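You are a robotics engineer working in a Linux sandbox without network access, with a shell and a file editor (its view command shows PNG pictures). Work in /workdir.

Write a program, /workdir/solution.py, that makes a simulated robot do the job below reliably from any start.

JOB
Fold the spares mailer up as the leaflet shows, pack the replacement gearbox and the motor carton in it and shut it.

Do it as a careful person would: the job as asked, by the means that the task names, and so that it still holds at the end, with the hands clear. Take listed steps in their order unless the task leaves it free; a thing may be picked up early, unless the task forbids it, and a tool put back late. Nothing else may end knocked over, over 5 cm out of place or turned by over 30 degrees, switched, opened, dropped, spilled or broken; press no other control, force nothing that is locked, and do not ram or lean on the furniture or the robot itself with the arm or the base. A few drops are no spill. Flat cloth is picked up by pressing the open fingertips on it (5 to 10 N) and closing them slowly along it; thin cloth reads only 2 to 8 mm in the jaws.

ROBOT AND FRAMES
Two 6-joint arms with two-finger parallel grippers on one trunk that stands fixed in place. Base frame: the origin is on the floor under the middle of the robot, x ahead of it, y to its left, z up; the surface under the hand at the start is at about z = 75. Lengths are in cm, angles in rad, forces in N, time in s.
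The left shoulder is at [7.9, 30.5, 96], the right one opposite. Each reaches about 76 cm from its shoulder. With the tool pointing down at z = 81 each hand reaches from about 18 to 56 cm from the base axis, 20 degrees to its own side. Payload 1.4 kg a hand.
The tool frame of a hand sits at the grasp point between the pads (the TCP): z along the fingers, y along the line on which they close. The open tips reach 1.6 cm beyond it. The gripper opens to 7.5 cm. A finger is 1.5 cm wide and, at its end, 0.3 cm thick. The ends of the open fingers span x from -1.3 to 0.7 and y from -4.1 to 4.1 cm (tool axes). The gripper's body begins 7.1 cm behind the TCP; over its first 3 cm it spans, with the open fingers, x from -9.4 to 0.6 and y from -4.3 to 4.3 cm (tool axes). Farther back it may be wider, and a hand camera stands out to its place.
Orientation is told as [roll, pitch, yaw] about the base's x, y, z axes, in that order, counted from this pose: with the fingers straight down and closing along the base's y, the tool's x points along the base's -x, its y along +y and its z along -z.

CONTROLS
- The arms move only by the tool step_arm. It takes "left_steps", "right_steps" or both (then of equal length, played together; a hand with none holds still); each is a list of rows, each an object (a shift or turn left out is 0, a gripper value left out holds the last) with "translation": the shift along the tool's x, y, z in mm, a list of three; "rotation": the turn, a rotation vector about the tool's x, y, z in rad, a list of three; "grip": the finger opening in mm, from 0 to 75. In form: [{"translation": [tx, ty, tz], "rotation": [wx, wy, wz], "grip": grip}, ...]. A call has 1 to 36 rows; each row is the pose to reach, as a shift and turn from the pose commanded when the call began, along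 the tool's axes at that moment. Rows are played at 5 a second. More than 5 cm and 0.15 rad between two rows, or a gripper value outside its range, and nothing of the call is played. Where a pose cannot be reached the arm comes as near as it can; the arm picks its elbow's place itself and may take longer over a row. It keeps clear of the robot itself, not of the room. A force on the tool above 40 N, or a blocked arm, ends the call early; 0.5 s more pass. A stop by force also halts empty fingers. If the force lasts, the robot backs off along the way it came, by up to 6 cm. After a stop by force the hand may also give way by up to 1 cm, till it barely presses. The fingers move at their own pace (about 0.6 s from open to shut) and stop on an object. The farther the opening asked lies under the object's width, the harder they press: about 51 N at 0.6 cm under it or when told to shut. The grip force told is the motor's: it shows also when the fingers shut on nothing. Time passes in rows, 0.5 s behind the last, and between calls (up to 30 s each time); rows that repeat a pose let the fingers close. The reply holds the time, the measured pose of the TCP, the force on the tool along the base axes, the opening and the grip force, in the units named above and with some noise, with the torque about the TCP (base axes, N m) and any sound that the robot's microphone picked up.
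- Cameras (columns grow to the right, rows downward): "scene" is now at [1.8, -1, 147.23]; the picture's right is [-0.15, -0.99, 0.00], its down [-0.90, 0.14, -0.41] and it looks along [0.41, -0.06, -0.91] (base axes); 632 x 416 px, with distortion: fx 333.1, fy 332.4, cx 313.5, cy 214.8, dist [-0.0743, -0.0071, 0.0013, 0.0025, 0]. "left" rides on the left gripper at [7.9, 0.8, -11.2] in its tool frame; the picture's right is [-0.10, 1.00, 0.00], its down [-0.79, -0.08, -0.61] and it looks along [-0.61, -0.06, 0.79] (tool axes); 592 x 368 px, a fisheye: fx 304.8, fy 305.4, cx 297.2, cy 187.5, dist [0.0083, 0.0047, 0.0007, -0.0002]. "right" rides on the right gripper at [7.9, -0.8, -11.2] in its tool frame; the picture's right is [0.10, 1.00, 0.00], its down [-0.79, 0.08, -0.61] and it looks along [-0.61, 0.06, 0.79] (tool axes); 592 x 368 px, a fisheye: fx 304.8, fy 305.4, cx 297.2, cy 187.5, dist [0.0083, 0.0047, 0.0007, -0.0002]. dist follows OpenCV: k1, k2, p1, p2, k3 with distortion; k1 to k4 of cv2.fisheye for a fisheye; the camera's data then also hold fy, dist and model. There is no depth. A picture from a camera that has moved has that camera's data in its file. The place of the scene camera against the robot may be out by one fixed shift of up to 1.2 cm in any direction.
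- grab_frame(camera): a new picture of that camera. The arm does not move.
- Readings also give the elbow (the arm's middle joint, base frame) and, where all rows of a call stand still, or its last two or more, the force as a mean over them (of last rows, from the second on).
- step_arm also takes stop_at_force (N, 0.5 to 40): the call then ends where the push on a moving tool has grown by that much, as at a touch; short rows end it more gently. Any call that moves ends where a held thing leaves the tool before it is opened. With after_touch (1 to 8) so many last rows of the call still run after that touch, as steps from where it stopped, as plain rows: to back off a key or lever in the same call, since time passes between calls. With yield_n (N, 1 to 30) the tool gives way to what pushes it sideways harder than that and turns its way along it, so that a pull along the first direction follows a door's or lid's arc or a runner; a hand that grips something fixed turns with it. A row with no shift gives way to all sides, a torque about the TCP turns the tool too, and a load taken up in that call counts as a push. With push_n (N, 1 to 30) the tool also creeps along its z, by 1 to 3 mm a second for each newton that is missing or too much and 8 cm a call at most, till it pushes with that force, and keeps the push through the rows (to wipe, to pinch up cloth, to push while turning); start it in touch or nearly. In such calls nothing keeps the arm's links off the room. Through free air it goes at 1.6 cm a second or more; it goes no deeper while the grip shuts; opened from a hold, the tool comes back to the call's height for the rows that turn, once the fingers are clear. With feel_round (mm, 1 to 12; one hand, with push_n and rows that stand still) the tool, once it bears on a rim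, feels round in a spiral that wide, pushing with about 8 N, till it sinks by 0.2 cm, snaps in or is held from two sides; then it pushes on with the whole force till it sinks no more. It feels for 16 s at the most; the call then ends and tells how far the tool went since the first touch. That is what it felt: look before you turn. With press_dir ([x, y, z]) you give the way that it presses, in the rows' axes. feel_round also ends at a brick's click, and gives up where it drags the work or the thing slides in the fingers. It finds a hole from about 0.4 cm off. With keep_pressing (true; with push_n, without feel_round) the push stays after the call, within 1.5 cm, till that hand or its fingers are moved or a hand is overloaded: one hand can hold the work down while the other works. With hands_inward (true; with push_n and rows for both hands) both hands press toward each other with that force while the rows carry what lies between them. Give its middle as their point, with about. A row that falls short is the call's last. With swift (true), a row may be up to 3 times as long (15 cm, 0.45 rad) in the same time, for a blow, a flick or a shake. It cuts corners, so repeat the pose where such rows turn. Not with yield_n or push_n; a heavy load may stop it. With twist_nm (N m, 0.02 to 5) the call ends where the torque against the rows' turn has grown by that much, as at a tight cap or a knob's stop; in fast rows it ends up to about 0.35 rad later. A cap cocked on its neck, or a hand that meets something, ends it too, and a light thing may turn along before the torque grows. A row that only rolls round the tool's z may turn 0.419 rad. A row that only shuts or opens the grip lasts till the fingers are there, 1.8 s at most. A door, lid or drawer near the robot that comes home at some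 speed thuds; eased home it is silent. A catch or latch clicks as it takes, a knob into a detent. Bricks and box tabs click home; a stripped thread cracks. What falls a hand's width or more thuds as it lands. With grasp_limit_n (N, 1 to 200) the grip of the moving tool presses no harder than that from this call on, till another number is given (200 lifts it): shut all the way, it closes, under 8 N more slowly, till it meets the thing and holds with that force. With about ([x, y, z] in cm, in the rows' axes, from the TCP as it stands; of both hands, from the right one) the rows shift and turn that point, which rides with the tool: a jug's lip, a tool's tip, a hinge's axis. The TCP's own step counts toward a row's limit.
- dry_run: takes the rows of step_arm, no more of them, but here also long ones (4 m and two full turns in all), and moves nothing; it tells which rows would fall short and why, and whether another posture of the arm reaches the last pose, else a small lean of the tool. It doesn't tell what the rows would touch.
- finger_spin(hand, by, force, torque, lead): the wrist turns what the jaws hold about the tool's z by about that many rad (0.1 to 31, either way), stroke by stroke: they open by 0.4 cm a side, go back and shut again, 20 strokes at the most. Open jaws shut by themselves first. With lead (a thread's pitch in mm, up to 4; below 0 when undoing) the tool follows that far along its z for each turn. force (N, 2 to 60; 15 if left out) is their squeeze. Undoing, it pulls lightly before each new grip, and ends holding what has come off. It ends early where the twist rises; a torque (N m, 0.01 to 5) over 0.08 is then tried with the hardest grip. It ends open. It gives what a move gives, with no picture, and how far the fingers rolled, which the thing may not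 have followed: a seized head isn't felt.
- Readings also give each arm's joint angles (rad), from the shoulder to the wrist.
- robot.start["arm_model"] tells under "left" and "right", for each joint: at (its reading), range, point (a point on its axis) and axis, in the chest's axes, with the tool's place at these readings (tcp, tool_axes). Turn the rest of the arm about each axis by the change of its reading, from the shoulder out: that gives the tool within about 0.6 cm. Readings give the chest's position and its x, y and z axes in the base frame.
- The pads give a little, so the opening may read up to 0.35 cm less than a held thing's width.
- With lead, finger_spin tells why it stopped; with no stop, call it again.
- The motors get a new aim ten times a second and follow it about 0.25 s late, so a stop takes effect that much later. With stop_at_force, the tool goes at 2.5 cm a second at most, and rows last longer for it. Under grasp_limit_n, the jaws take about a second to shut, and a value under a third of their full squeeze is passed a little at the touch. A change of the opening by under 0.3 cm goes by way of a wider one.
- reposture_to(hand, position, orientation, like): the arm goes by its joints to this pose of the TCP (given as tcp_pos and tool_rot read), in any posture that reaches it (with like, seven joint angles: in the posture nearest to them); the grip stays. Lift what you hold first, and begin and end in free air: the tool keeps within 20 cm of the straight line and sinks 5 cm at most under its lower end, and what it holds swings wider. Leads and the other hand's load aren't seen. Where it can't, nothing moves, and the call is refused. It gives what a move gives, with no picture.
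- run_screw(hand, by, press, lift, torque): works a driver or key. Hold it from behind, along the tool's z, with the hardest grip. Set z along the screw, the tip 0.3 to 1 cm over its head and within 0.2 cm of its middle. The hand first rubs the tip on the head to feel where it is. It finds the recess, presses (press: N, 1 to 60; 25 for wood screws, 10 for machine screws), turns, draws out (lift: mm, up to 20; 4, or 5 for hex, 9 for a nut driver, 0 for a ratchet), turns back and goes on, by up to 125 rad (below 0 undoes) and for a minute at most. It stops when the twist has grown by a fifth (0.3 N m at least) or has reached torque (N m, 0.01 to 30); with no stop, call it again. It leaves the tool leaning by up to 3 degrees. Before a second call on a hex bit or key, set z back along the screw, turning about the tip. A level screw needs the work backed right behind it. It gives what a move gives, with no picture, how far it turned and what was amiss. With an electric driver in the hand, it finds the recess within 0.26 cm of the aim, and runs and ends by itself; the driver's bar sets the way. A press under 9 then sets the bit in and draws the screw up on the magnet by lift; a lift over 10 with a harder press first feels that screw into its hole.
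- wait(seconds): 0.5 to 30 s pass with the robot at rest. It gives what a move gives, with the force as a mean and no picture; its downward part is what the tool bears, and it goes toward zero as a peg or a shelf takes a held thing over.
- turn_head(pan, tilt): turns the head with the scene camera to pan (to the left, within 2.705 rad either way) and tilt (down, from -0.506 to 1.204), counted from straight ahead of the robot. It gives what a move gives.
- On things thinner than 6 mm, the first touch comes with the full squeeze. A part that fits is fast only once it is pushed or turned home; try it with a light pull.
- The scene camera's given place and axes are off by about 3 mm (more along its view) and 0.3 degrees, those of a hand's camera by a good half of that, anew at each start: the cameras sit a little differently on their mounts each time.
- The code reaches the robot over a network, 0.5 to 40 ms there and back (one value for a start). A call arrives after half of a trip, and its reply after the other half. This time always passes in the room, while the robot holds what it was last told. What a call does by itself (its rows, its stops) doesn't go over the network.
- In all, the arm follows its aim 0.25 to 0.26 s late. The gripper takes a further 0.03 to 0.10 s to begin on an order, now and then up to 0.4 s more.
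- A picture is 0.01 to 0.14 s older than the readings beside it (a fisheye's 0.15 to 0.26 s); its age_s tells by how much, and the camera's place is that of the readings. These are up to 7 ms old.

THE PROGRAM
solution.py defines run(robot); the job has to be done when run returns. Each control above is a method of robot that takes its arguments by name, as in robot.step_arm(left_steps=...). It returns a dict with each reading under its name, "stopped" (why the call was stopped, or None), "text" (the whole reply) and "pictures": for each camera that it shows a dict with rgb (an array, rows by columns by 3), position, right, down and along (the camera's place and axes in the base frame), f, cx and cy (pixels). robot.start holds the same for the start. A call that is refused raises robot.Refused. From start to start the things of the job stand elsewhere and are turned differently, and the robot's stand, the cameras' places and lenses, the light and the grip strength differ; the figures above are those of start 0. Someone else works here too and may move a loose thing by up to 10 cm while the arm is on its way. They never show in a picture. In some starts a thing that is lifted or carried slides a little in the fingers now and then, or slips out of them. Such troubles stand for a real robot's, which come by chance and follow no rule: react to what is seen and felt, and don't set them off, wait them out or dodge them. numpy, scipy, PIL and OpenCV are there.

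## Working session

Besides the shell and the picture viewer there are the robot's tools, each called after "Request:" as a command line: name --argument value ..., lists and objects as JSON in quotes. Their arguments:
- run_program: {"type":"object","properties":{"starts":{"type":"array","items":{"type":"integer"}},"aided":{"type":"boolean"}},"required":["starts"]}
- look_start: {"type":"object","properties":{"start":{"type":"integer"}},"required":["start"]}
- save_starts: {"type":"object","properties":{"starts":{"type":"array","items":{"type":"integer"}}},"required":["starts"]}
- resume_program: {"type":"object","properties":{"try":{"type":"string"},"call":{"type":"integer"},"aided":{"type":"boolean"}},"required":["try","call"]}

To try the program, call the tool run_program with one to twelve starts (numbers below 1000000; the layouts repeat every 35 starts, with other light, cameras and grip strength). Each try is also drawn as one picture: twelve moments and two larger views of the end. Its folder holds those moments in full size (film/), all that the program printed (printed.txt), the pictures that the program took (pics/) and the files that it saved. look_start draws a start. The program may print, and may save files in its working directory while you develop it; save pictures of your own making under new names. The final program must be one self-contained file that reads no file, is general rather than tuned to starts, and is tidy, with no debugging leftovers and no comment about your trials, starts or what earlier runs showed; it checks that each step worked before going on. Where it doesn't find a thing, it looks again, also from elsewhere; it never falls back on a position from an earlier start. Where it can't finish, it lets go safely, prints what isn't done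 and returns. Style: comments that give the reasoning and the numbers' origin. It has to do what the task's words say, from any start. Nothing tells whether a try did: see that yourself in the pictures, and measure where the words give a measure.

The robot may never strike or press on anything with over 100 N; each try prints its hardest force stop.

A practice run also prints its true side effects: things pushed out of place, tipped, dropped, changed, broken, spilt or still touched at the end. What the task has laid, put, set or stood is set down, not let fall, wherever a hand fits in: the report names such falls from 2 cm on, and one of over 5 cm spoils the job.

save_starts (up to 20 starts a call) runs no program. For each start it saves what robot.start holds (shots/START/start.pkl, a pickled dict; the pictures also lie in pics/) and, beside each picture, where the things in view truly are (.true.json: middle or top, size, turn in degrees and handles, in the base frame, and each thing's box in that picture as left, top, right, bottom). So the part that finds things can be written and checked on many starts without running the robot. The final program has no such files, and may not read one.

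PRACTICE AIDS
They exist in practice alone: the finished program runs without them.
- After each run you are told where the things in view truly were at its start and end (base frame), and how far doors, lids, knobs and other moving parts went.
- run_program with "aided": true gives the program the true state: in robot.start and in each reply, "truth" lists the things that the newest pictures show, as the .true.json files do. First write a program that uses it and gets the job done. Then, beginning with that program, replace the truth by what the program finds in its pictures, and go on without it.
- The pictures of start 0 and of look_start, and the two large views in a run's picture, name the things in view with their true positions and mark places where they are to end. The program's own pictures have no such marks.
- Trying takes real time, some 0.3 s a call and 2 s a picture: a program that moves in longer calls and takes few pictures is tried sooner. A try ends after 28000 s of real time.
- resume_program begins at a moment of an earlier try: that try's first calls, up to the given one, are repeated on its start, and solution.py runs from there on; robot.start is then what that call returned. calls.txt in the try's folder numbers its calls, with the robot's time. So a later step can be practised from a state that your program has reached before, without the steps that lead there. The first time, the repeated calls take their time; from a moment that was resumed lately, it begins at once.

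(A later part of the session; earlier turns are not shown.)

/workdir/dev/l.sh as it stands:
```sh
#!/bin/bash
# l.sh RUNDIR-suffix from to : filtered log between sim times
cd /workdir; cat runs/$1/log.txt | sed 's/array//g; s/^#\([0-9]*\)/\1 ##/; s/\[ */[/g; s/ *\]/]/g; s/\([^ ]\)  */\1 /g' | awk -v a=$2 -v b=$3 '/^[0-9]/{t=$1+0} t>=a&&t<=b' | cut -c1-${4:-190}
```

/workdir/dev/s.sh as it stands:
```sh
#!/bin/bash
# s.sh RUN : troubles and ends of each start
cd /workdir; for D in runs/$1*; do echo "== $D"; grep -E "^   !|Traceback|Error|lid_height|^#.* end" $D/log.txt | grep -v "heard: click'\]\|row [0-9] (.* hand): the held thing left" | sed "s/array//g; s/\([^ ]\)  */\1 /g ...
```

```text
truly, at the start (base frame, cm): spares mailer middle [42.1, -0.5, 75.1], turned -25.0 degrees; replacement gearbox middle [33.1, 49.5, 76.0], turned 170.0 degrees; spares mailer inside top [42.3, -0.1, 75.3], turned -25.0 degrees; motor carton middle [32.4, -18.2, 76.0], turned 41.0 degrees; spares mailer left front ear middle [29.5, -2.8, 75.1], turned to -0.0 degrees (shut 90.0, open 0.0); spares mailer left outer wall middle [31.4, 4.5, 75.1], turned to -0.0 degrees (shut 90.0, open 0.0); spares mailer left wall top middle [28.4, 5.9, 75.1], turned to -0.0 degrees (shut 90.0, open 0.0); spares mailer left inner wall middle [25.6, 7.2, 75.1], turned to -0.0 degrees (shut 90.0, open 0.0); spares mailer front wall middle [38.9, -7.3, 75.1], turned to 0.0 degrees (shut 90.0, open 0.0); spares mailer left back ear middle [35.7, 10.7, 75.1], turned to 0.0 degrees (shut 90.0, open 0.0); spares mailer back wall middle [45.3, 6.4, 75.1], turned to -0.0 degrees (shut 90.0, open 0.0); spares mailer right front ear middle [48.5, -11.7, 75.1], turned to -0.0 degrees (shut 90.0, open 0.0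); spares mailer left lid wing middle [39.5, 17.3, 75.1], turned to 0.0 degrees (shut 90.0, open 0.0); spares mailer right outer wall middle [52.8, -5.5, 75.1], turned to -0.0 degrees (shut 90.0, open 0.0); spares mailer lid middle [48.5, 13.2, 75.1], turned to -0.0 degrees (shut 90.0, open 0.0); spares mailer right back ear middle [54.8, 1.8, 75.1], turned to 0.0 degrees (shut 90.0, open 0.0)
truly, at the end (base frame, cm): spares mailer middle [41.1, 1.7, 75.1], turned -178.0 degrees; replacement gearbox middle [41.3, -0.1, 76.3], turned 2.0 degrees; spares mailer inside top [41.1, 1.3, 75.3], turned -178.0 degrees; spares mailer front wall middle [40.9, 6.4, 78.1], turned to 89.1 degrees (shut 90.0, open 0.0); spares mailer tuck flap middle [40.9, 6.1, 78.0], turned to 87.9 degrees (shut 90.0, open 0.0); spares mailer right wall top middle [32.6, 1.4, 81.1], turned to 80.2 degrees (shut 90.0, open 0.0); spares mailer right lid wing middle [33.6, 1.2, 78.7], turned to 94.7 degrees (shut 90.0, open 0.0); spares mailer right inner wall middle [33.0, 1.4, 78.3], turned to 99.0 degrees (shut 90.0, open 0.0); spares mailer right outer wall middle [32.2, 1.4, 78.1], turned to 89.6 degrees (shut 90.0, open 0.0); spares mailer lid middle [41.1, 1.7, 80.8], turned to 91.7 degrees (shut 90.0, open 0.0); spares mailer right back ear middle [32.7, -1.2, 77.9], turned to 89.4 degrees (shut 90.0, open 0.0); spares mailer back wall middle [41.3, -2.9, 78.1], turned to 91.3 degrees (shut 90.0, open 0.0)
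truly, parts that move: spares mailer left front ear turns from 90 (shut) to 0 (open) degrees: -0 at the start, -23.9 to 152.8 on the way, 89.4 at the end; spares mailer left outer wall turns from 90 (shut) to 0 (open) degrees: -0 at the start, -0 to 90.5 on the way, 89.6 at the end; spares mailer left wall top turns from 90 (shut) to 0 (open) degrees: -0 at the start, -0 to 93.7 on the way, 81.5 at the end; spares mailer left inner wall turns from 90 (shut) to 0 (open) degrees: -0 at the start, -0 to 105.7 on the way, 97.7 at the end; spares mailer front wall turns from 90 (shut) to 0 (open) degrees: 0 at the start, 0 to 146.8 on the way, 89.1 at the end; spares mailer left back ear turns from 90 (shut) to 0 (open) degrees: 0 at the start, -16.4 to 149.9 on the way, 89.4 at the end; spares mailer back wall turns from 90 (shut) to 0 (open) degrees: -0 at the start, -0 to 143.5 on the way, 91.3 at the end; spares mailer right front ear turns from 90 (shut) to 0 (open) degrees: -0 at the start, -23.9 to 151.3 on the way, 89.3 at the end
The mailer is folded, packed and shut.

start 79: the program ran to its end; ended at 621 s after 340 calls; force stops 0; side effects: none; picture: runs/059_start79/film.png
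truly, at the start (base frame, cm): spares mailer middle [42.8, -5.8, 75.1], turned -8.0 degrees; replacement gearbox middle [40.0, 34.4, 76.0], turned -135.0 degrees; spares mailer inside top [42.9, -5.4, 75.3], turned -8.0 degrees; motor carton middle [39.2, -35.6, 76.0], turned 145.0 degrees; spares mailer left lid wing middle [35.2, 10.5, 75.1], turned to 0.0 degrees (shut 90.0, open 0.0); spares mailer left back ear middle [33.5, 3.1, 75.1], turned to 0.0 degrees (shut 90.0, open 0.0); spares mailer lid middle [44.9, 9.1, 75.1], turned to -0.0 degrees (shut 90.0, open 0.0); spares mailer left front ear middle [31.3, -11.7, 75.1], turned to -0.0 degrees (shut 90.0, open 0.0); spares mailer tuck flap middle [46.0, 16.1, 75.1], turned to -0.0 degrees (shut 90.0, open 0.0); spares mailer back wall middle [43.9, 1.7, 75.1], turned to -0.0 degrees (shut 90.0, open 0.0); spares mailer left wall top middle [27.9, -3.6, 75.1], turned to -0.0 degrees (shut 90.0, open 0.0); spares mailer left outer wall middle [31.1, -4.1, 75.1], turned to -0.0 degrees (shut 90.0, open 0.0); spares mailer left inner wall middle [24.7, -3.2, 75.1], turned to -0.0 degrees (shut 90.0, open 0.0); spares mailer front wall middle [41.7, -13.3, 75.1], turned to 0.0 degrees (shut 90.0, open 0.0); spares mailer right lid wing middle [54.7, 7.6, 75.1], turned to 0.0 degrees (shut 90.0, open 0.0); spares mailer right front ear middle [52.1, -14.7, 75.1], turned to -0.0 degrees (shut 90.0, open 0.0)
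truly, at the end (base frame, cm): spares mailer middle [41.3, 1.3, 75.1], turned 178.0 degrees; replacement gearbox middle [41.7, -1.9, 76.3], turned -2.0 degrees; spares mailer inside top [41.3, 0.9, 75.3], turned 178.0 degrees; spares mailer right wall top middle [32.8, 1.5, 81.1], turned to 79.1 degrees (shut 90.0, open 0.0); spares mailer front wall middle [41.5, 5.9, 78.1], turned to 91.3 degrees (shut 90.0, open 0.0); spares mailer right back ear middle [32.8, -1.1, 78.0], turned to 89.4 degrees (shut 90.0, open 0.0); spares mailer tuck flap middle [41.5, 5.6, 78.0], turned to 85.7 degrees (shut 90.0, open 0.0); spares mailer back wall middle [41.2, -3.4, 78.1], turned to 89.3 degrees (shut 90.0, open 0.0); spares mailer right outer wall middle [32.5, 1.5, 78.1], turned to 89.6 degrees (shut 90.0, open 0.0); spares mailer right inner wall middle [33.2, 1.5, 78.3], turned to 100.1 degrees (shut 90.0, open 0.0); spares mailer right lid wing middle [33.9, 1.1, 78.7], turned to 96.5 degrees (shut 90.0, open 0.0); spares mailer lid middle [41.3, 1.1, 80.8], turned to 93.6 degrees (shut 90.0, open 0.0)
truly, parts that move: spares mailer left lid wing turns from 90 (shut) to 0 (open) degrees: 0 at the start, 0 to 162.3 on the way, 95.7 at the end; spares mailer left back ear turns from 90 (shut) to 0 (open) degrees: 0 at the start, -13.6 to 146.1 on the way, 89.4 at the end; spares mailer lid turns from 90 (shut) to 0 (open) degrees: -0 at the start, -7.9 to 103.2 on the way, 93.6 at the end; spares mailer left front ear turns from 90 (shut) to 0 (open) degrees: -0 at the start, -13.1 to 150 on the way, 89.3 at the end; spares mailer tuck flap turns from 90 (shut) to 0 (open) degrees: -0 at the start, -1 to 121.7 on the way, 85.7 at the end; spares mailer back wall turns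 from 90 (shut) to 0 (open) degrees: -0 at the start, -0 to 142.7 on the way, 89.3 at the end; spares mailer left wall top turns from 90 (shut) to 0 (open) degrees: -0 at the start, -0 to 95.1 on the way, 79.1 at the end; spares mailer left outer wall turns from 90 (shut) to 0 (open) degrees: -0 at the start, -0 to 90.5 on the way, 89.6 at the end
The mailer is folded, packed and shut.

start 81: the program ran to its end; ended at 585 s after 383 calls; force stops 0; side effects: none; picture: runs/059_start81/film.png
truly, at the start (base frame, cm): spares mailer middle [47.4, -5.8, 75.1], turned -139.0 degrees; replacement gearbox middle [49.4, 38.7, 76.0], turned 166.0 degrees; spares mailer inside top [47.6, -6.1, 75.3], turned -139.0 degrees; motor carton middle [61.3, -41.2, 76.0], turned 12.0 degrees; spares mailer front wall middle [42.5, 0.0, 75.1], turned to 0.0 degrees (shut 90.0, open 0.0); spares mailer right front ear middle [34.6, -7.0, 75.1], turned to -0.0 degrees (shut 90.0, open 0.0); spares mailer left front ear middle [50.5, 6.7, 75.1], turned to -0.0 degrees (shut 90.0, open 0.0); spares mailer right outer wall middle [38.4, -13.4, 75.1], turned to -0.0 degrees (shut 90.0, open 0.0); spares mailer left outer wall middle [56.3, 1.9, 75.1], turned to -0.0 degrees (shut 90.0, open 0.0); spares mailer right wall top middle [35.9, -15.6, 75.1], turned to -0.0 degrees (shut 90.0, open 0.0); spares mailer right inner wall middle [33.5, -17.7, 75.1], turned to -0.0 degrees (shut 90.0, open 0.0); spares mailer left wall top middle [58.8, 4.1, 75.1], turned to -0.0 degrees (shut 90.0, open 0.0); spares mailer left inner wall middle [61.3, 6.1, 75.1], turned to -0.0 degrees (shut 90.0, open 0.0); spares mailer back wall middle [52.3, -11.5, 75.1], turned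 to -0.0 degrees (shut 90.0, open 0.0); spares mailer right lid wing middle [49.7, -23.5, 75.1], turned to 0.0 degrees (shut 90.0, open 0.0); spares mailer right back ear middle [44.3, -18.3, 75.1], turned to 0.0 degrees (shut 90.0, open 0.0)
truly, at the end (base frame, cm): spares mailer middle [42.7, 0.6, 75.1], turned -89.0 degrees; replacement gearbox middle [39.5, 1.0, 76.3], turned 92.0 degrees; spares mailer inside top [43.1, 0.6, 75.3], turned -89.0 degrees; motor carton middle [61.3, -41.2, 76.0], turned 12.0 degrees; spares mailer left wall top middle [42.4, 9.1, 81.1], turned to 79.8 degrees (shut 90.0, open 0.0); spares mailer left lid wing middle [47.0, 8.2, 85.8], turned to 95.1 degrees (shut 90.0, open 0.0); spares mailer left front ear middle [39.7, 9.0, 78.0], turned to 89.4 degrees (shut 90.0, open 0.0); spares mailer right wall top middle [42.9, -7.9, 81.1], turned to 82.1 degrees (shut 90.0, open 0.0); spares mailer left outer wall middle [42.4, 9.5, 78.1], turned to 89.6 degrees (shut 90.0, open 0.0); spares mailer right lid wing middle [47.4, -6.8, 85.8], turned to 95.2 degrees (shut 90.0, open 0.0); spares mailer left inner wall middle [42.4, 8.7, 78.3], turned to 99.4 degrees (shut 90.0, open 0.0); spares mailer right front ear middle [40.1, -8.0, 78.0], turned to 89.4 degrees (shut 90.0, open 0.0); spares mailer left back ear middle [45.6, 9.2, 78.3], turned to 89.5 degrees (shut 90.0, open 0.0); spares mailer right outer wall middle [42.9, -8.2, 78.1], turned to 89.5 degrees (shut 90.0, open 0.0); spares mailer right inner wall middle [42.9, -7.5, 78.3], turned to 97.1 degrees (shut 90.0, open 0.0); spares mailer right back ear middle [46.0, -7.8, 78.3], turned to 89.6 degrees (shut 90.0, open 0.0)
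truly, parts that move: spares mailer front wall turns from 90 (shut) to 0 (open) degrees: 0 at the start, 0 to 145.3 on the way, 87.5 at the end; spares mailer right front ear turns from 90 (shut) to 0 (open) degrees: -0 at the start, -20 to 150.4 on the way, 89.4 at the end; spares mailer left front ear turns from 90 (shut) to 0 (open) degrees: -0 at the start, -20 to 153.8 on the way, 89.4 at the end; spares mailer right outer wall turns from 90 (shut) to 0 (open) degrees: -0 at the start, -1 to 90.5 on the way, 89.5 at the end; spares mailer left outer wall turns from 90 (shut) to 0 (open) degrees: -0 at the start, -0 to 90.5 on the way, 89.6 at the end; spares mailer right wall top turns from 90 (shut) to 0 (open) degrees: -0 at the start, -0 to 95.8 on the way, 82.1 at the end; spares mailer right inner wall turns from 90 (shut) to 0 (open) degrees: -0 at the start, -0 to 110.8 on the way, 97.1 at the end; spares mailer left wall top turns from 90 (shut) to 0 (open) degrees: -0 at the start, -0 to 95.5 on the way, 79.8 at the end
Could not pack the gearbox: the gearbox is not to be seen.
Not done either: pack the motor carton, see that the gearbox still lies clear of the wings, fold the tuck flap, lower the lid, shut the lid

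start 82: the program ran to its end; ended at 601 s after 340 calls; force stops 0; side effects: none; picture: runs/059_start82/film.png
truly, at the start (base frame, cm): spares mailer middle [37.8, -5.9, 75.1], turned -80.0 degrees; replacement gearbox middle [28.2, 34.2, 76.0], turned -94.0 degrees; spares mailer inside top [38.2, -5.9, 75.3], turned -80.0 degrees; motor carton middle [24.6, -21.1, 76.0], turned -100.0 degrees; spares mailer left inner wall middle [34.6, 12.1, 75.1], turned to -0.0 degrees (shut 90.0, open 0.0); spares mailer left wall top middle [35.2, 8.9, 75.1], turned to -0.0 degrees (shut 90.0, open 0.0); spares mailer front wall middle [30.3, -7.2, 75.1], turned to 0.0 degrees (shut 90.0, open 0.0); spares mailer left outer wall middle [35.7, 5.7, 75.1], turned to -0.0 degrees (shut 90.0, open 0.0); spares mailer right front ear middle [32.2, -17.6, 75.1], turned to -0.0 degrees (shut 90.0, open 0.0); spares mailer left front ear middle [28.6, 3.1, 75.1], turned to -0.0 degrees (shut 90.0, open 0.0); spares mailer right outer wall middle [39.8, -17.6, 75.1], turned to -0.0 degrees (shut 90.0, open 0.0); spares mailer left back ear middle [43.3, 5.7, 75.1], turned to 0.0 degrees (shut 90.0, open 0.0); spares mailer right wall top middle [40.4, -20.8, 75.1], turned to -0.0 degrees (shut 90.0, open 0.0); spares mailer back wall middle [45.3, -4.6, 75.1], turned to -0.0 degrees (shut 90.0, open 0.0); spares mailer right inner wall middle [40.9, -23.9, 75.1], turned to -0.0 degrees (shut 90.0, open 0.0); spares mailer right back ear middle [46.9, -15.0, 75.1], turned to 0.0 degrees (shut 90.0, open 0.0)
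truly, at the end (base frame, cm): replacement gearbox middle [41.7, -1.1, 76.3], turned 3.0 degrees; spares mailer inside top [41.4, 0.7, 75.3], turned 179.0 degrees; spares mailer right wall top middle [32.8, 1.3, 81.1], turned to 79.4 degrees (shut 90.0, open 0.0); spares mailer front wall middle [41.5, 5.6, 78.1], turned to 91.3 degrees (shut 90.0, open 0.0); spares mailer right outer wall middle [32.5, 1.3, 78.1], turned to 89.6 degrees (shut 90.0, open 0.0); spares mailer right back ear middle [32.8, -1.4, 78.0], turned to 89.4 degrees (shut 90.0, open 0.0); spares mailer right lid wing middle [33.8, 0.9, 78.7], turned to 94.6 degrees (shut 90.0, open 0.0); spares mailer back wall middle [41.3, -3.6, 78.1], turned to 89.3 degrees (shut 90.0, open 0.0); spares mailer lid middle [41.4, 0.8, 80.8], turned to 93.6 degrees (shut 90.0, open 0.0)
truly, parts that move: spares mailer left inner wall turns from 90 (shut) to 0 (open) degrees: -0 at the start, -0 to 108.8 on the way, 99.7 at the end; spares mailer left wall top turns from 90 (shut) to 0 (open) degrees: -0 at the start, -0 to 94.6 on the way, 79.4 at the end; spares mailer front wall turns from 90 (shut) to 0 (open) degrees: 0 at the start, 0 to 146.9 on the way, 91.3 at the end; spares mailer left outer wall turns from 90 (shut) to 0 (open) degrees: -0 at the start, -0 to 90.4 on the way, 89.6 at the end; spares mailer right front ear turns from 90 (shut) to 0 (open) degrees: -0 at the start, -24.4 to 142 on the way, 89.3 at the end; spares mailer left front ear turns from 90 (shut) to 0 (open) degrees: -0 at the start, -24.4 to 145.8 on the way, 89.4 at the end; spares mailer right outer wall turns from 90 (shut) to 0 (open) degrees: -0 at the start, -0 to 90.4 on the way, 89.6 at the end; spares mailer left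 back ear turns from 90 (shut) to 0 (open) degrees: 0 at the start, -17.9 to 147.3 on the way, 89.4 at the end
The mailer is folded, packed and shut.

start 85: the program ran to its end; ended at 724 s after 424 calls; force stops 0; side effects: none; picture: runs/059_start85/film.png
truly, at the start (base frame, cm): spares mailer middle [48.0, -2.7, 75.1], turned 146.0 degrees; replacement gearbox middle [40.0, 35.8, 76.0], turned 109.0 degrees; spares mailer inside top [47.8, -3.0, 75.3], turned 146.0 degrees; motor carton middle [38.9, -39.8, 76.0], turned -100.0 degrees; spares mailer right inner wall middle [32.9, 7.5, 75.1], turned to -0.0 degrees (shut 90.0, open 0.0); spares mailer right wall top middle [35.5, 5.8, 75.1], turned to -0.0 degrees (shut 90.0, open 0.0); spares mailer right lid wing middle [31.5, -9.6, 75.1], turned to 0.0 degrees (shut 90.0, open 0.0); spares mailer right outer wall middle [38.2, 3.9, 75.1], turned to -0.0 degrees (shut 90.0, open 0.0); spares mailer tuck flap middle [35.6, -21.0, 75.1], turned to -0.0 degrees (shut 90.0, open 0.0); spares mailer lid middle [39.6, -15.2, 75.1], turned to -0.0 degrees (shut 90.0, open 0.0); spares mailer right front ear middle [43.5, 9.4, 75.1], turned to -0.0 degrees (shut 90.0, open 0.0); spares mailer right back ear middle [35.1, -3.0, 75.1], turned to 0.0 degrees (shut 90.0, open 0.0); spares mailer back wall middle [43.7, -9.0, 75.1], turned to -0.0 degrees (shut 90.0, open 0.0); spares mailer left lid wing middle [47.7, -20.6, 75.1], turned to 0.0 degrees (shut 90.0, open 0.0); spares mailer front wall middle [52.2, 3.6, 75.1], turned to 0.0 degrees (shut 90.0, open 0.0); spares mailer left back ear middle [52.5, -14.8, 75.1], turned to 0.0 degrees (shut 90.0, open 0.0)
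truly, at the end (base frame, cm): spares mailer middle [41.1, 2.7, 75.1], turned -175.0 degrees; replacement gearbox middle [41.6, -0.4, 76.3], turned 5.0 degrees; spares mailer inside top [41.1, 2.3, 75.3], turned -175.0 degrees; spares mailer front wall middle [40.7, 7.3, 78.1], turned to 91.3 degrees (shut 90.0, open 0.0); spares mailer tuck flap middle [40.7, 7.0, 78.0], turned to 85.7 degrees (shut 90.0, open 0.0); spares mailer right wall top middle [32.6, 1.9, 81.1], turned to 78.2 degrees (shut 90.0, open 0.0); spares mailer lid middle [41.1, 2.5, 80.8], turned to 93.6 degrees (shut 90.0, open 0.0); spares mailer right inner wall middle [33.0, 2.0, 78.3], turned to 100.9 degrees (shut 90.0, open 0.0); spares mailer right lid wing middle [33.7, 1.6, 78.7], turned to 96.4 degrees (shut 90.0, open 0.0); spares mailer right outer wall middle [32.3, 1.9, 78.1], turned to 89.6 degrees (shut 90.0, open 0.0); spares mailer right back ear middle [32.9, -0.7, 78.0], turned to 89.4 degrees (shut 90.0, open 0.0); spares mailer left front ear middle [49.3, 6.1, 77.9], turned to 89.4 degrees (shut 90.0, open 0.0); spares mailer back wall middle [41.5, -2.0, 78.1], turned to 89.3 degrees (shut 90.0, open 0.0); spares mailer left wall top middle [49.6, 3.5, 81.1], turned to 78.3 degrees (shut 90.0, open 0.0)
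truly, parts that move: spares mailer right inner wall turns from 90 (shut) to 0 (open) degrees: -0 at the start, -0 to 110.7 on the way, 100.9 at the end; spares mailer right wall top turns from 90 (shut) to 0 (open) degrees: -0 at the start, -0 to 95 on the way, 78.2 at the end; spares mailer right lid wing turns from 90 (shut) to 0 (open) degrees: 0 at the start, 0 to 164.9 on the way, 96.4 at the end; spares mailer right outer wall turns from 90 (shut) to 0 (open) degrees: -0 at the start, -0.7 to 90.5 on the way, 89.6 at the end; spares mailer tuck flap turns from 90 (shut) to 0 (open) degrees: -0 at the start, -0.6 to 126.8 on the way, 85.7 at the end; spares mailer lid turns from 90 (shut) to 0 (open) degrees: -0 at the start, -11 to 103.5 on the way, 93.6 at the end; spares mailer right front ear turns from 90 (shut) to 0 (open) degrees: -0 at the start, -23.9 to 155.9 on the way, 89.4 at the end; spares mailer right back ear turns from 90 (shut) to 0 (open) degrees: 0 at the start, -13.7 to 149 on the way, 89.4 at the end
The mailer is folded, packed and shut.

start 86: the program ran to its end; ended at 657 s after 367 calls; force stops 0; side effects: none; picture: runs/059_start86/film.png
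truly, at the start (base frame, cm): spares mailer middle [46.4, 1.2, 75.1], turned -162.0 degrees; replacement gearbox middle [48.2, 24.6, 76.0], turned -179.0 degrees; spares mailer inside top [46.5, 0.8, 75.3], turned -162.0 degrees; motor carton middle [32.5, -15.9, 76.0], turned -170.0 degrees; spares mailer right inner wall middle [29.0, -4.6, 75.1], turned to -0.0 degrees (shut 90.0, open 0.0); spares mailer right wall top middle [32.0, -3.6, 75.1], turned to -0.0 degrees (shut 90.0, open 0.0); spares mailer right outer wall middle [35.2, -2.5, 75.1], turned to -0.0 degrees (shut 90.0, open 0.0); spares mailer right back ear middle [38.8, -9.2, 75.1], turned to 0.0 degrees (shut 90.0, open 0.0); spares mailer right lid wing middle [41.8, -16.1, 75.1], turned to 0.0 degrees (shut 90.0, open 0.0); spares mailer right front ear middle [34.0, 4.9, 75.1], turned to -0.0 degrees (shut 90.0, open 0.0); spares mailer back wall middle [48.8, -6.0, 75.1], turned to -0.0 degrees (shut 90.0, open 0.0); spares mailer lid middle [51.1, -13.1, 75.1], turned to -0.0 degrees (shut 90.0, open 0.0); spares mailer front wall middle [44.0, 8.4, 75.1], turned to 0.0 degrees (shut 90.0, open 0.0); spares mailer tuck flap middle [53.4, -19.8, 75.1], turned to -0.0 degrees (shut 90.0, open 0.0); clipboard middle [45.5, 76.0, 75.9], turned -84.0 degrees; packing box middle [-7.0, 68.0, 79.0], turned 3.0 degrees
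truly, at the end (base frame, cm): spares mailer middle [41.8, 1.2, 75.1], turned -177.0 degrees; replacement gearbox middle [42.1, -1.9, 76.3], turned 3.0 degrees; spares mailer inside top [41.8, 0.8, 75.3], turned -177.0 degrees; motor carton middle [41.7, 2.3, 76.3], turned -179.0 degrees; spares mailer front wall middle [41.6, 5.9, 78.1], turned to 89.1 degrees (shut 90.0, open 0.0); spares mailer tuck flap middle [41.6, 5.6, 78.0], turned to 87.9 degrees (shut 90.0, open 0.0); spares mailer right wall top middle [33.3, 0.8, 81.1], turned to 80.9 degrees (shut 90.0, open 0.0); spares mailer right back ear middle [33.5, -1.8, 77.9], turned to 89.4 degrees (shut 90.0, open 0.0); spares mailer back wall middle [42.1, -3.4, 78.1], turned to 91.3 degrees (shut 90.0, open 0.0); spares mailer right lid wing middle [34.5, 0.6, 78.7], turned to 99.7 degrees (shut 90.0, open 0.0); spares mailer right inner wall middle [33.7, 0.8, 78.3], turned to 98.3 degrees (shut 90.0, open 0.0); spares mailer lid middle [41.8, 1.2, 80.8], turned to 91.7 degrees (shut 90.0, open 0.0); spares mailer right outer wall middle [33.0, 0.7, 78.1], turned to 89.6 degrees (shut 90.0, open 0.0)
truly, parts that move: spares mailer right inner wall turns from 90 (shut) to 0 (open) degrees: -0 at the start, -0 to 107.2 on the way, 98.3 at the end; spares mailer right wall top turns from 90 (shut) to 0 (open) degrees: -0 at the start, -0 to 89.7 on the way, 80.9 at the end; spares mailer right outer wall turns from 90 (shut) to 0 (open) degrees: -0 at the start, -0 to 90.5 on the way, 89.6 at the end; spares mailer right back ear turns from 90 (shut) to 0 (open) degrees: 0 at the start, -10.7 to 151 on the way, 89.4 at the end; spares mailer right lid wing turns from 90 (shut) to 0 (open) degrees: 0 at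 the start, -0.3 to 167.5 on the way, 99.7 at the end; spares mailer right front ear turns from 90 (shut) to 0 (open) degrees: -0 at the start, -18.4 to 153.7 on the way, 89.3 at the end; spares mailer back wall turns from 90 (shut) to 0 (open) degrees: -0 at the start, -0.1 to 141.3 on the way, 91.3 at the end; spares mailer lid turns from 90 (shut) to 0 (open) degrees: -0 at the start, -6.5 to 91.7 on the way, 91.7 at the end
The mailer is folded, packed and shut.
```

```bash
cd /workdir; dev/s.sh 059 150
```

```text
== runs/059_start70
   ! view not learnt left
   ! FAILED crank+21 a flap doesn't give way
   ! INJECT motor carton 5
   ! FAILED carry+5 the part isn't in the fingers
   lid_height 5.8
#640 end M[41.6, 1.5, 75.1] -175.0 t0 F=91 B=89 LID=94 T=86 lfe=89 lbe=89 lw=96 lo=90 lt=79 li=100 rfe=89 rbe=89 rw=93 ro=90 rt=79 ri=100
== runs/059_start71
   ! INJECT gearbox 0
   ! FAILED carry+5 the part isn't in the fingers
   lid_height 5.8
#622 end M[41.7, 2.5, 75.1] -180.0 t0 F=91 B=89 LID=94 T=86 lfe=89 lbe=89 lw=97 lo=90 lt=78 li=101 rfe=89 rbe=89 rw=95 ro=90 rt=78 ri=101
== runs/059_start72
   ! FAILED carry+5 the part isn't in the fingers
   ! INJECT gearbox 1
   ! FAILED carry+5 the part isn't in the fingers
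   ! FAILED check+4 the lid stays at 15 degrees
   lid_height 11.9
   ! FAILED shut+45 the lid stands 5.8 cm open
   lid_height 11.9
   ! FAILED shut+45 the lid stands 5.8 cm open
   ! 794.9 call 429 ["right hand out of reach, approached as far as the arm can: row 10 (row 10: the arm can't take that pose from this posture; short
   ! 797.1 call 432 ["right hand out of reach, approached as far as the arm can: row 1 (row 1: the arm can't take that pose from this posture; short b
   ! 799.4 call 435 ["right hand out of reach, approached as far as the arm can: row 1 (row 1: the arm can't take that pose from this posture; short b
   ! FAILED _play+29 a pose is out of reach
   ! 808.0 call 442 ["right hand out of reach, approached as far as the arm can: row 2 (row 2: the arm can't take that pose from this posture; short b
   ! 810.2 call 445 ["right hand out of reach, approached as far as the arm can: row 1 (row 1: the arm can't take that pose from this posture; short b
   ! 812.5 call 448 ["right hand out of reach, approached as far as the arm can: row 1 (row 1: the arm can't take that pose from this posture; short b
   ! FAILED _play+29 a pose is out of reach
   ! 820.1 call 455 ["right hand out of reach, approached as far as the arm can: row 1 (row 1: the arm can't take that pose from this posture; short b
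   ! 822.4 call 458 ["right hand out of reach, approached as far as the arm can: row 1 (row 1: the arm can't take that pose from this posture; short b
   ! 824.6 call 461 ["right hand out of reach, approached as far as the arm can: row 1 (row 1: the arm can't take that pose from this posture; short b
   ! FAILED _play+29 a pose is out of reach
   ! FAILED insist+14 a pose is out of reach
#834 end M[43.3, 25.1, 75.1] 171.0 t0 F=91 B=91 LID=13 T=79 lfe=89 lbe=89 lw=96 lo=90 lt=80 li=99 rfe=89 rbe=89 rw=84 ro=90 rt=93 ri=86
== runs/059_start74
   ! INJECT motor carton 4
   ! FAILED carry+5 the part isn't in the fingers
   lid_height 5.8
#604 end M[40.6, 2.9, 75.1] 180.0 t0 F=91 B=89 LID=94 T=86 lfe=89 lbe=90 lw=101 lo=90 lt=78 li=101 rfe=89 rbe=89 rw=94 ro=90 rt=78 ri=101
== runs/059_start75
   ! INJECT gearbox 4
   ! FAILED carry+5 the part isn't in the fingers
   lid_height 5.8
#643 end M[41.1, 1.6, 75.1] -179.0 t0 F=89 B=91 LID=92 T=88 lfe=89 lbe=89 lw=96 lo=90 lt=81 li=98 rfe=89 rbe=89 rw=93 ro=90 rt=80 ri=99
== runs/059_start76
   ! FAILED crank+21 a flap doesn't give way
   ! FAILED crank+21 a flap doesn't give way
   ! INJECT gearbox 3
   ! FAILED carry+5 the part isn't in the fingers
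   ! FAILED locate+14 the gearbox is not to be seen
   ! FAILED locate+14 the gearbox is not to be seen
   ! FAILED locate+14 the gearbox is not to be seen
   ! FAILED locate+14 the gearbox is not to be seen
   ! FAILED insist+14 the gearbox is not to be seen
#692 end M[42.7, 0.1, 75.1] -92.0 t0 F=87 B=81 LID=-2 lfe=89 lbe=89 lw=101 lo=90 lt=88 li=91 rfe=89 rbe=89 rw=98 ro=90 rt=79 ri=100
== runs/059_start77
   ! INJECT motor carton 5
   ! FAILED carry+5 the part isn't in the fingers
   lid_height 5.7
#614 end M[41.1, 1.7, 75.1] -178.0 t0 F=89 B=91 LID=92 T=88 lfe=89 lbe=89 lw=96 lo=90 lt=82 li=98 rfe=89 rbe=89 rw=95 ro=90 rt=80 ri=99
== runs/059_start79
   ! INJECT motor carton 1
   ! FAILED carry+5 the part isn't in the fingers
   lid_height 5.7
#621 end M[41.3, 1.3, 75.1] 178.0 t0 F=91 B=89 LID=94 T=86 lfe=89 lbe=89 lw=96 lo=90 lt=79 li=100 rfe=89 rbe=89 rw=96 ro=90 rt=79 ri=100
== runs/059_start81
   ! INJECT gearbox 3
   ! FAILED carry+5 the part isn't in the fingers
   ! FAILED locate+14 the gearbox is not to be seen
   ! FAILED locate+14 the gearbox is not to be seen
   ! FAILED locate+14 the gearbox is not to be seen
   ! FAILED locate+14 the gearbox is not to be seen
   ! FAILED insist+14 the gearbox is not to be seen
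#585 end M[42.7, 0.6, 75.1] -89.0 t0 F=88 B=80 LID=-2 lfe=89 lbe=90 lw=95 lo=90 lt=80 li=99 rfe=89 rbe=90 rw=95 ro=90 rt=82 ri=97
== runs/059_start82
   ! INJECT motor carton 4
   ! FAILED carry+5 the part isn't in the fingers
   lid_height 5.7
#601 end M[41.4, 1.1, 75.1] 179.0 t0 F=91 B=89 LID=94 T=86 lfe=89 lbe=89 lw=93 lo=90 lt=79 li=100 rfe=89 rbe=89 rw=95 ro=90 rt=79 ri=100
== runs/059_start85
   ! FAILED crank+21 a flap doesn't give way
   ! FAILED crank+21 a flap doesn't give way
   ! 302.4 call 209 ["right hand out of reach, approached as far as the arm can: row 2 (row 2: the arm would meet the robot's body; short by 0.8 cm an
   ! INJECT gearbox 4
   ! FAILED carry+5 the part isn't in the fingers
   lid_height 5.9
#724 end M[41.1, 2.7, 75.1] -175.0 t0 F=91 B=89 LID=94 T=86 lfe=89 lbe=89 lw=94 lo=90 lt=78 li=101 rfe=89 rbe=89 rw=96 ro=90 rt=78 ri=101
== runs/059_start86
   ! INJECT gearbox 3
   ! FAILED carry+5 the part isn't in the fingers
   lid_height 5.8
#657 end M[41.8, 1.2, 75.1] -177.0 t0 F=89 B=91 LID=92 T=88 lfe=89 lbe=89 lw=98 lo=90 lt=81 li=98 rfe=89 rbe=89 rw=100 ro=90 rt=81 ri=98
```

```bash
cd /workdir && for s in 70 76 85; do echo == $s; grep -B4 "doesn't give way" runs/059_start$s/log.txt | sed 's/\[ */[/g; s/\([^ ]\)  */\1 /g' | cut -c1-150; done; echo; grep -B9 -A9 "FAILED carry" runs/059_start72/log.txt | head -20 | sed 's/\[ */[/g; s/\([^ ]\)  */\1 /g' | cut -c1-150; grep "^#" runs/059_start72/log.txt | cut -c1-200;  grep "^#" runs/059_start76/log.txt | cut -c1-200
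```

```text
== 70
197 crank+19: R[11.4 -4.1 2.3]F[-2 3 -1]w0.00 | rbe=18
198 crank+19: R[11.4 -4. 2.3]F[-3 2 -2]w0.00 | M[42.0, -0.1, 75.6] -89.0 t6
199 crank+19: R[11.4 -4. 2.3]F[-3 2 -1]w0.00 | 
200 crank+19: R[11.4 -4. 2.3]F[-3 2 -1]w0.00 | 
   ! FAILED crank+21 a flap doesn't give way
== 76
221 crank+19: L[11.5 -4.1 2.2]F[-3 3 -1]w0.00 | 
222 crank+19: L[11.5 -4. 2.2]F[-3 3 -1]w0.00 | 
222 crank+19: L[11.6 -4. 2.2]F[-4 2 -1]w0.00 | 
224 crank+19: L[11.5 -4. 2.2]F[-4 2 -1]w0.00 | 
   ! FAILED crank+21 a flap doesn't give way
--
252 crank+19: L[11. -3.8 2.7]F[-3 2 -2]w0.00 | 
253 crank+19: L[11. -3.8 2.7]F[-3 3 -2]w0.00 | 
254 crank+19: L[11. -3.7 2.7]F[-3 3 -2]w0.00 | 
255 crank+19: L[11. -3.7 2.7]F[-3 2 -2]w0.00 | 
   ! FAILED crank+21 a flap doesn't give way
== 85
225 crank+19: R[11.5 -4.2 2.4]F[-3 2 -2]w0.00 | B=102
226 crank+19: R[11.5 -4.2 2.4]F[-3 2 -2]w0.00 | 
227 crank+19: R[11.5 -4.2 2.4]F[-3 3 -1]w0.00 | 
228 crank+19: R[11.5 -4.2 2.5]F[-3 3 -1]w0.00 | 
   ! FAILED crank+21 a flap doesn't give way
--
257 crank+19: R[11.7 -4.2 2.2]F[-5 2 -2]w0.00 | 
258 crank+19: R[11.7 -4.1 2.2]F[-5 2 -2]w0.00 | 
259 crank+19: R[11.7 -4.1 2.2]F[-5 2 -2]w0.00 | 
260 crank+19: R[11.6 -4.2 2.2]F[-4 2 -2]w0.00 | 
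   ! FAILED crank+21 a flap doesn't give way

33 set_aside+13>park: L[38.7 25.7 26.8]F[0 1 2]w0.00 | 
   @ replacement gearbox [43.4, 42.2, 76.0] 180.0 0 
33 look call 29 pic 14 cost 1 at [46.5 -6.9] 349 err [0.5 0.9] 0.6 
   find gearbox head pic 15 [44. 43.5 0. ] ([43.4, 42.2, 76.0], 180.0)
   find motor carton head pic 16 [51.2 -24.2 168. ] ([50.8, -25.0, 76.0], 167.0)
36 pick+9: R[16.1 -4.8 8. ]F[0 0 -1]w6.48 | 
   find motor carton hand pic 17 [51.2 -24.5 168. ] ([50.8, -25.0, 76.0], 167.0)
39 pick+25: R[16.3 -7.9 0.6]F[0 0 -1]w6.48 | 
40 pick+27: R[16.2 -8.1 0.6]F[0 0 0]w0.00 | 
   ! FAILED carry+5 the part isn't in the fingers
41 withdraw+3: L[38.7 25.7 26.8]F[0 0 0]w0.00 R[16.2 -8.1 0.6]F[0 0 0]w0.00 | 
42 withdraw+13: L[38.7 25.7 26.8]F[0 0 0]w0.00 | 
44 withdraw+12: R[16.2 -5.5 6.8]F[0 1 1]w0.00 | 
45 withdraw+13: R[16.3 -5.4 22.8]F[0 1 1]w0.00 | 
48 withdraw+14>park: L[38.7 25.7 26.9]F[0 0 1]w0.00 R[31.9 11.3 27.1]F[0 0 0]w0.00 | 
   @ motor carton [44.8, -22.0, 76.0] 169.0 0 
48 look call 41 pic 18 cost 1 at [46.6 -6.9] 349 err [0.6 0.9] 0.6 
48 look call 42 pic 19 cost 1 at [46.6 -6.9] 349 err [0.6 0.9] 0.6 
   find gearbox head pic 20 [44. 43.5 0. ] ([43.4, 42.2, 76.0], 180.0)
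--
#0 call 0 survey M[46.0, -7.8, 75.1] -12.0 t0
#16 call 15 square_up M[46.0, -7.8, 75.1] -12.0 t0
#95 call 84 long_walls M[42.1, -2.1, 75.2] 0.0 t0
#183 call 136 hold('left',) M[42.3, -1.8, 75.1] 0.0 t0 F=87 B=85 lfe=-8 lbe=-7 rfe=-8 rbe=-18
#196 call 144 ears('left',) M[41.8, -0.2, 75.2] -90.0 t0 F=87 B=84 lfe=-8 lbe=-7 rfe=-8 rbe=-18
#249 call 169 ears('right',) M[42.0, -0.4, 75.2] -92.0 t0 F=87 B=77 lfe=92 lbe=79 rfe=-8 rbe=-7
#304 call 195 side_wall('right',) M[42.0, -0.2, 75.2] -90.0 t0 F=87 B=75 lfe=92 lbe=79 rfe=83 rbe=83
#345 call 224 side_wall('left',) M[42.1, -0.2, 75.2] -90.0 t0 F=87 B=85 LID=2 lfe=92 lbe=79 rfe=89 rbe=90 ro=90 rt=94 ri=85
#388 call 253 wing('left',) M[42.4, -0.6, 75.2] -93.0 t0 F=87 B=85 LID=2 lfe=89 lbe=89 lo=90 lt=80 li=99 rfe=89 rbe=89 ro=90 rt=94 ri=85
#416 call 262 wing('right',) M[42.5, -0.7, 75.2] -93.0 t0 F=87 B=84 lfe=89 lbe=89 lw=162 lo=90 lt=80 li=99 rfe=89 rbe=89 ro=90 rt=93 ri=86
#456 call 278 pack('gearbox',) M[42.4, -0.5, 75.2] -91.0 t0 F=87 B=82 lfe=89 lbe=89 lw=96 lo=90 lt=80 li=99 rfe=89 rbe=89 rw=159 ro=90 rt=91 ri=89
#518 call 317 pack('motor carton',) M[42.4, -0.6, 75.1] -90.0 t0 F=87 B=82 LID=3 lfe=89 lbe=89 lw=96 lo=90 lt=80 li=99 rfe=89 rbe=89 rw=80 ro=90 rt=91 ri=89
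#543 call 331 pack('gearbox',) M[42.5, -0.6, 75.1] -90.0 t0 F=87 B=82 LID=2 lfe=89 lbe=89 lw=96 lo=90 lt=80 li=99 rfe=89 rbe=89 rw=80 ro=90 rt=91 ri=89
#543 call 332 fold_tuck M[42.5, -0.6, 75.1] -90.0 t0 F=87 B=82 LID=2 lfe=89 lbe=89 lw=96 lo=90 lt=80 li=99 rfe=89 rbe=89 rw=80 ro=90 rt=91 ri=89
#579 call 345 lower_lid M[44.7, -1.7, 75.1] -94.0 t0 F=84 B=79 T=47 lfe=89 lbe=89 lw=97 lo=90 lt=80 li=99 rfe=89 rbe=89 rw=80 ro=90 rt=81 ri=98
#630 call 372 shut M[41.8, 5.4, 75.1] -178.0 t0 F=85 B=89 LID=13 T=64 lfe=89 lbe=89 lw=96 lo=90 lt=80 li=99 rfe=89 rbe=89 rw=84 ro=90 rt=94 ri=86
#834 end M[43.3, 25.1, 75.1] 171.0 t0 F=91 B=91 LID=13 T=79 lfe=89 lbe=89 lw=96 lo=90 lt=80 li=99 rfe=89 rbe=89 rw=84 ro=90 rt=93 ri=86
#0 call 0 survey M[47.6, -5.0, 75.1] -65.0 t0
#16 call 15 square_up M[47.6, -5.0, 75.1] -65.0 t0
#95 call 75 long_walls M[42.3, 1.0, 75.2] -3.0 t0
#187 call 132 hold('left',) M[42.4, -0.2, 75.1] -1.0 t0 F=86 B=84 rbe=-13
#200 call 140 ears('left',) M[41.8, 0.3, 75.2] -89.0 t0 F=87 B=82
#317 call 210 ears('right',) M[41.8, 0.0, 75.2] -94.0 t0 F=88 B=71 lfe=90 lbe=93
#371 call 236 side_wall('right',) M[41.8, 0.2, 75.2] -92.0 t0 F=88 B=73 lfe=90 lbe=92 rfe=82 rbe=81
#408 call 262 side_wall('left',) M[41.9, 0.3, 75.2] -92.0 t0 F=87 B=82 lfe=90 lbe=92 rfe=89 rbe=89 ro=90 rt=80 ri=100
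#459 call 295 wing('left',) M[42.1, 0.0, 75.1] -94.0 t0 F=87 B=82 lfe=89 lbe=90 lo=90 lt=89 li=91 rfe=89 rbe=89 ro=90 rt=79 ri=100
#486 call 304 wing('right',) M[42.2, 0.0, 75.2] -95.0 t0 F=87 B=82 LID=-2 lfe=89 lbe=89 lw=169 lo=90 lt=89 li=91 rfe=89 rbe=89 ro=90 rt=79 ri=100
#526 call 320 pack('gearbox',) M[42.7, 0.1, 75.2] -92.0 t0 F=87 B=81 LID=-2 lfe=89 lbe=89 lw=101 lo=90 lt=88 li=91 rfe=89 rbe=89 rw=164 ro=90 rt=79 ri=100
#692 end M[42.7, 0.1, 75.1] -92.0 t0 F=87 B=81 LID=-2 lfe=89 lbe=89 lw=101 lo=90 lt=88 li=91 rfe=89 rbe=89 rw=98 ro=90 rt=79 ri=100
```

```bash
cd /workdir && dev/l.sh 059_start72 304 345 170; echo; dev/l.sh 059_start76 422 459 170
```

```text
304 ears+14: R[15. 1. 1.8]F[1 1 2]w0.00 | rfe=83
304 look call 195 pic 51 cost 2 at [42.6 0.7] 270 err [0.6 0.9] -0.0 rfe:87(83) rbe:84
304 ## call 195 side_wall('right',) M[42.0, -0.2, 75.2] -90.0 t0 F=87 B=75 lfe=92 lbe=79 rfe=83 rbe=83
305 hold+20: L[3.7 4.9 3.7]F[0 0 -12]w0.26 | 
308 side_wall+5: R[10.6 -10.9 10.1]F[0 0 0]w0.00 | 
309 side_wall+6: R[10.7 -4.7 10.3]F[0 1 0]w0.00 | B=93 LID=2 rw=3
311 side_wall+7: R[15.9 -8.5 9.2]F[0 0 0]w0.00 | B=86
312 roll+5: R[24. 1.6 1.8]F[0 0 0]w0.00 | 
314 roll+7: L[4.2 4.7 4.6]F[-1 0 0]w0.26 | M[42.0, -0.2, 76.4] -90.0 t8 lo=8
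315 roll+8: R[19. 1.6 1.3]F[0 0 0]w0.00 | 
317 roll+9: L[3.8 4.9 3.7]F[0 0 -12]w0.26 | M[42.1, -0.2, 75.2] -90.0 t0 lo=1 ro=8 rt=5 ri=4
320 roll+17: R[8.2 0.3 9.6]F[0 1 1]w0.00 | rfe=90 rbe=90 ro=90
320 roll+23: R[9.2 0.1 8.3]F[-3 -1 -4]w6.48 | rt=27 ri=13
321 roll+23: R[7.9 0.1 6.6]F[-1 -1 -3]w6.48 | rt=60
322 roll+23: R[7.7 0.1 5.7]F[-1 0 -3]w6.48 | rt=78
322 roll+23: R[7.4 0.1 4.9]F[-1 -1 -4]w5.50 | rt=95 ri=11
323 roll+23: R[6.8 0.1 4.3]F[1 0 -3]w4.20 | ri=25
324 roll+23: R[7.4 0.1 3.8]F[1 0 -3]w3.22 | ri=49
325 roll+23: R[7.7 0.1 2.7]F[2 0 -3]w2.42 | ri=66
   ! 326.7 call 212 ['stopped in row 6 (right hand): the held thing left the tool; the commanded pose is now the measured one']
331 _play+27: L[3.7 4.9 3.7]F[0 0 -12]w0.26 R[8.2 0.1 2.9]F[1 1 2]w0.96 | rt=73 ri=106
331 roll+26: R[8.2 0.1 2.9]F[1 1 2]w0.96 | 
333 roll+29: R[8.3 1. 1.8]F[1 0 -4]w0.94 | rt=79 ri=101
334 roll+30: R[8.1 1. 1.9]F[0 0 0]w0.94 | 
335 roll+32: R[8.4 0.6 2.2]F[0 1 2]w3.55 | 
337 roll+33: R[17. 2.9 10.2]F[0 0 -1]w3.55 | 
337 look call 220 pic 52 cost 5 at [42.5 0.7] 269 err [0.4 0.9] -0.5 B:82 LID:6(2) ro:88 rt:80 ri:100
340 seat+4: R[6.8 -0.1 8.6]F[0 0 0]w0.00 | 
   ! 342.7 call 222 ['heard: click']
343 seat+7: R[7.5 0.3 6.1]F[-2 -1 -10]w0.00 | rt=94 ri=85
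345 seat+8: R[16.9 3. 9.9]F[1 1 2]w0.00 | 
345 look call 224 pic 53 cost 1 at [42.6 0.7] 270 err [0.5 0.9] -0.4 rt:80(94) ri:100(85)
345 ## call 224 side_wall('left',) M[42.1, -0.2, 75.2] -90.0 t0 F=87 B=85 LID=2 lfe=92 lbe=79 rfe=89 rbe=90 ro=90 rt=94 ri=85

422 hold+20: R[3.7 5. 3.8]F[-1 0 -13]w0.26 | 
424 roll+5: L[24. 1.4 1.7]F[0 0 0]w0.00 | 
425 roll+7: R[4. 4.9 4.8]F[-1 0 -1]w0.26 | M[42.0, 0.0, 76.5] -94.0 t9
426 roll+8: L[19. 1.4 1.3]F[0 0 0]w0.00 | 
428 roll+9: R[3.7 5. 3.8]F[-1 0 -13]w0.26 | M[42.1, -0.1, 75.2] -95.0 t0 lo=10 lt=6 li=6
431 roll+17: L[8.5 0.3 9.6]F[-1 0 0]w0.00 | lo=90 lt=8
432 roll+23: L[9.3 0.1 8.1]F[-3 -1 -3]w6.47 | lt=34 li=13
433 roll+23: L[7.8 -0. 6.6]F[-1 0 -2]w6.47 | lt=66 li=11
434 roll+23: L[7.7 0. 5.8]F[-2 -1 -3]w6.47 | lt=79
435 roll+23: L[7.2 -0.2 4.9]F[-1 -1 -3]w5.49 | lt=91 li=14
436 roll+23: L[7.2 -0.1 4.6]F[0 -1 -4]w4.21 | li=30
437 roll+23: L[7.5 -0.1 4.]F[0 -1 -5]w3.20 | li=50
438 roll+23: L[7.9 0.2 2.4]F[1 0 -3]w2.44 | lbe=89 li=72
   ! 439.7 call 283 ['stopped in row 6 (left hand): the held thing left the tool; the commanded pose is now the measured one']
444 _play+27: L[8.5 0.1 2.5]F[0 1 2]w0.96 R[3.6 5. 3.8]F[-1 0 -13]w0.26 | lt=72 li=108
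444 roll+26: L[8.5 0.1 2.5]F[0 1 2]w0.96 | 
446 roll+29: L[8.7 1.3 1.1]F[1 0 -2]w0.91 | lt=76 li=104
448 roll+30: L[8.5 1.1 1.1]F[0 0 1]w0.96 | 
449 roll+32: L[8.4 0.5 2.1]F[0 0 1]w3.46 | 
451 roll+33: L[16.9 3. 9.9]F[1 1 1]w3.46 | 
451 look call 291 pic 54 cost 1 at [41.7 -0.6] 266 err [-0.4 -0.6] 0.2 lo:88 lt:80(77) li:100 rbe:81(89)
454 seat+4: L[6.8 -0.2 8.6]F[-1 0 0]w0.00 | 
   ! 456.8 call 293 ['heard: click']
457 seat+7: L[7.6 0.3 5.8]F[-1 -1 -9]w0.00 | lt=89 li=91
459 seat+8: L[16.9 2.9 10.]F[0 0 0]w0.00 | 
459 look call 295 pic 55 cost 1 at [41.7 -0.6] 266 err [-0.4 -0.6] 0.0 lt:80(89) li:100(91) rbe:81(89)
459 ## call 295 wing('left',) M[42.1, 0.0, 75.1] -94.0 t0 F=87 B=82 lfe=89 lbe=90 lo=90 lt=89 li=91 rfe=89 rbe=89 ro=90 rt=79 ri=100
```

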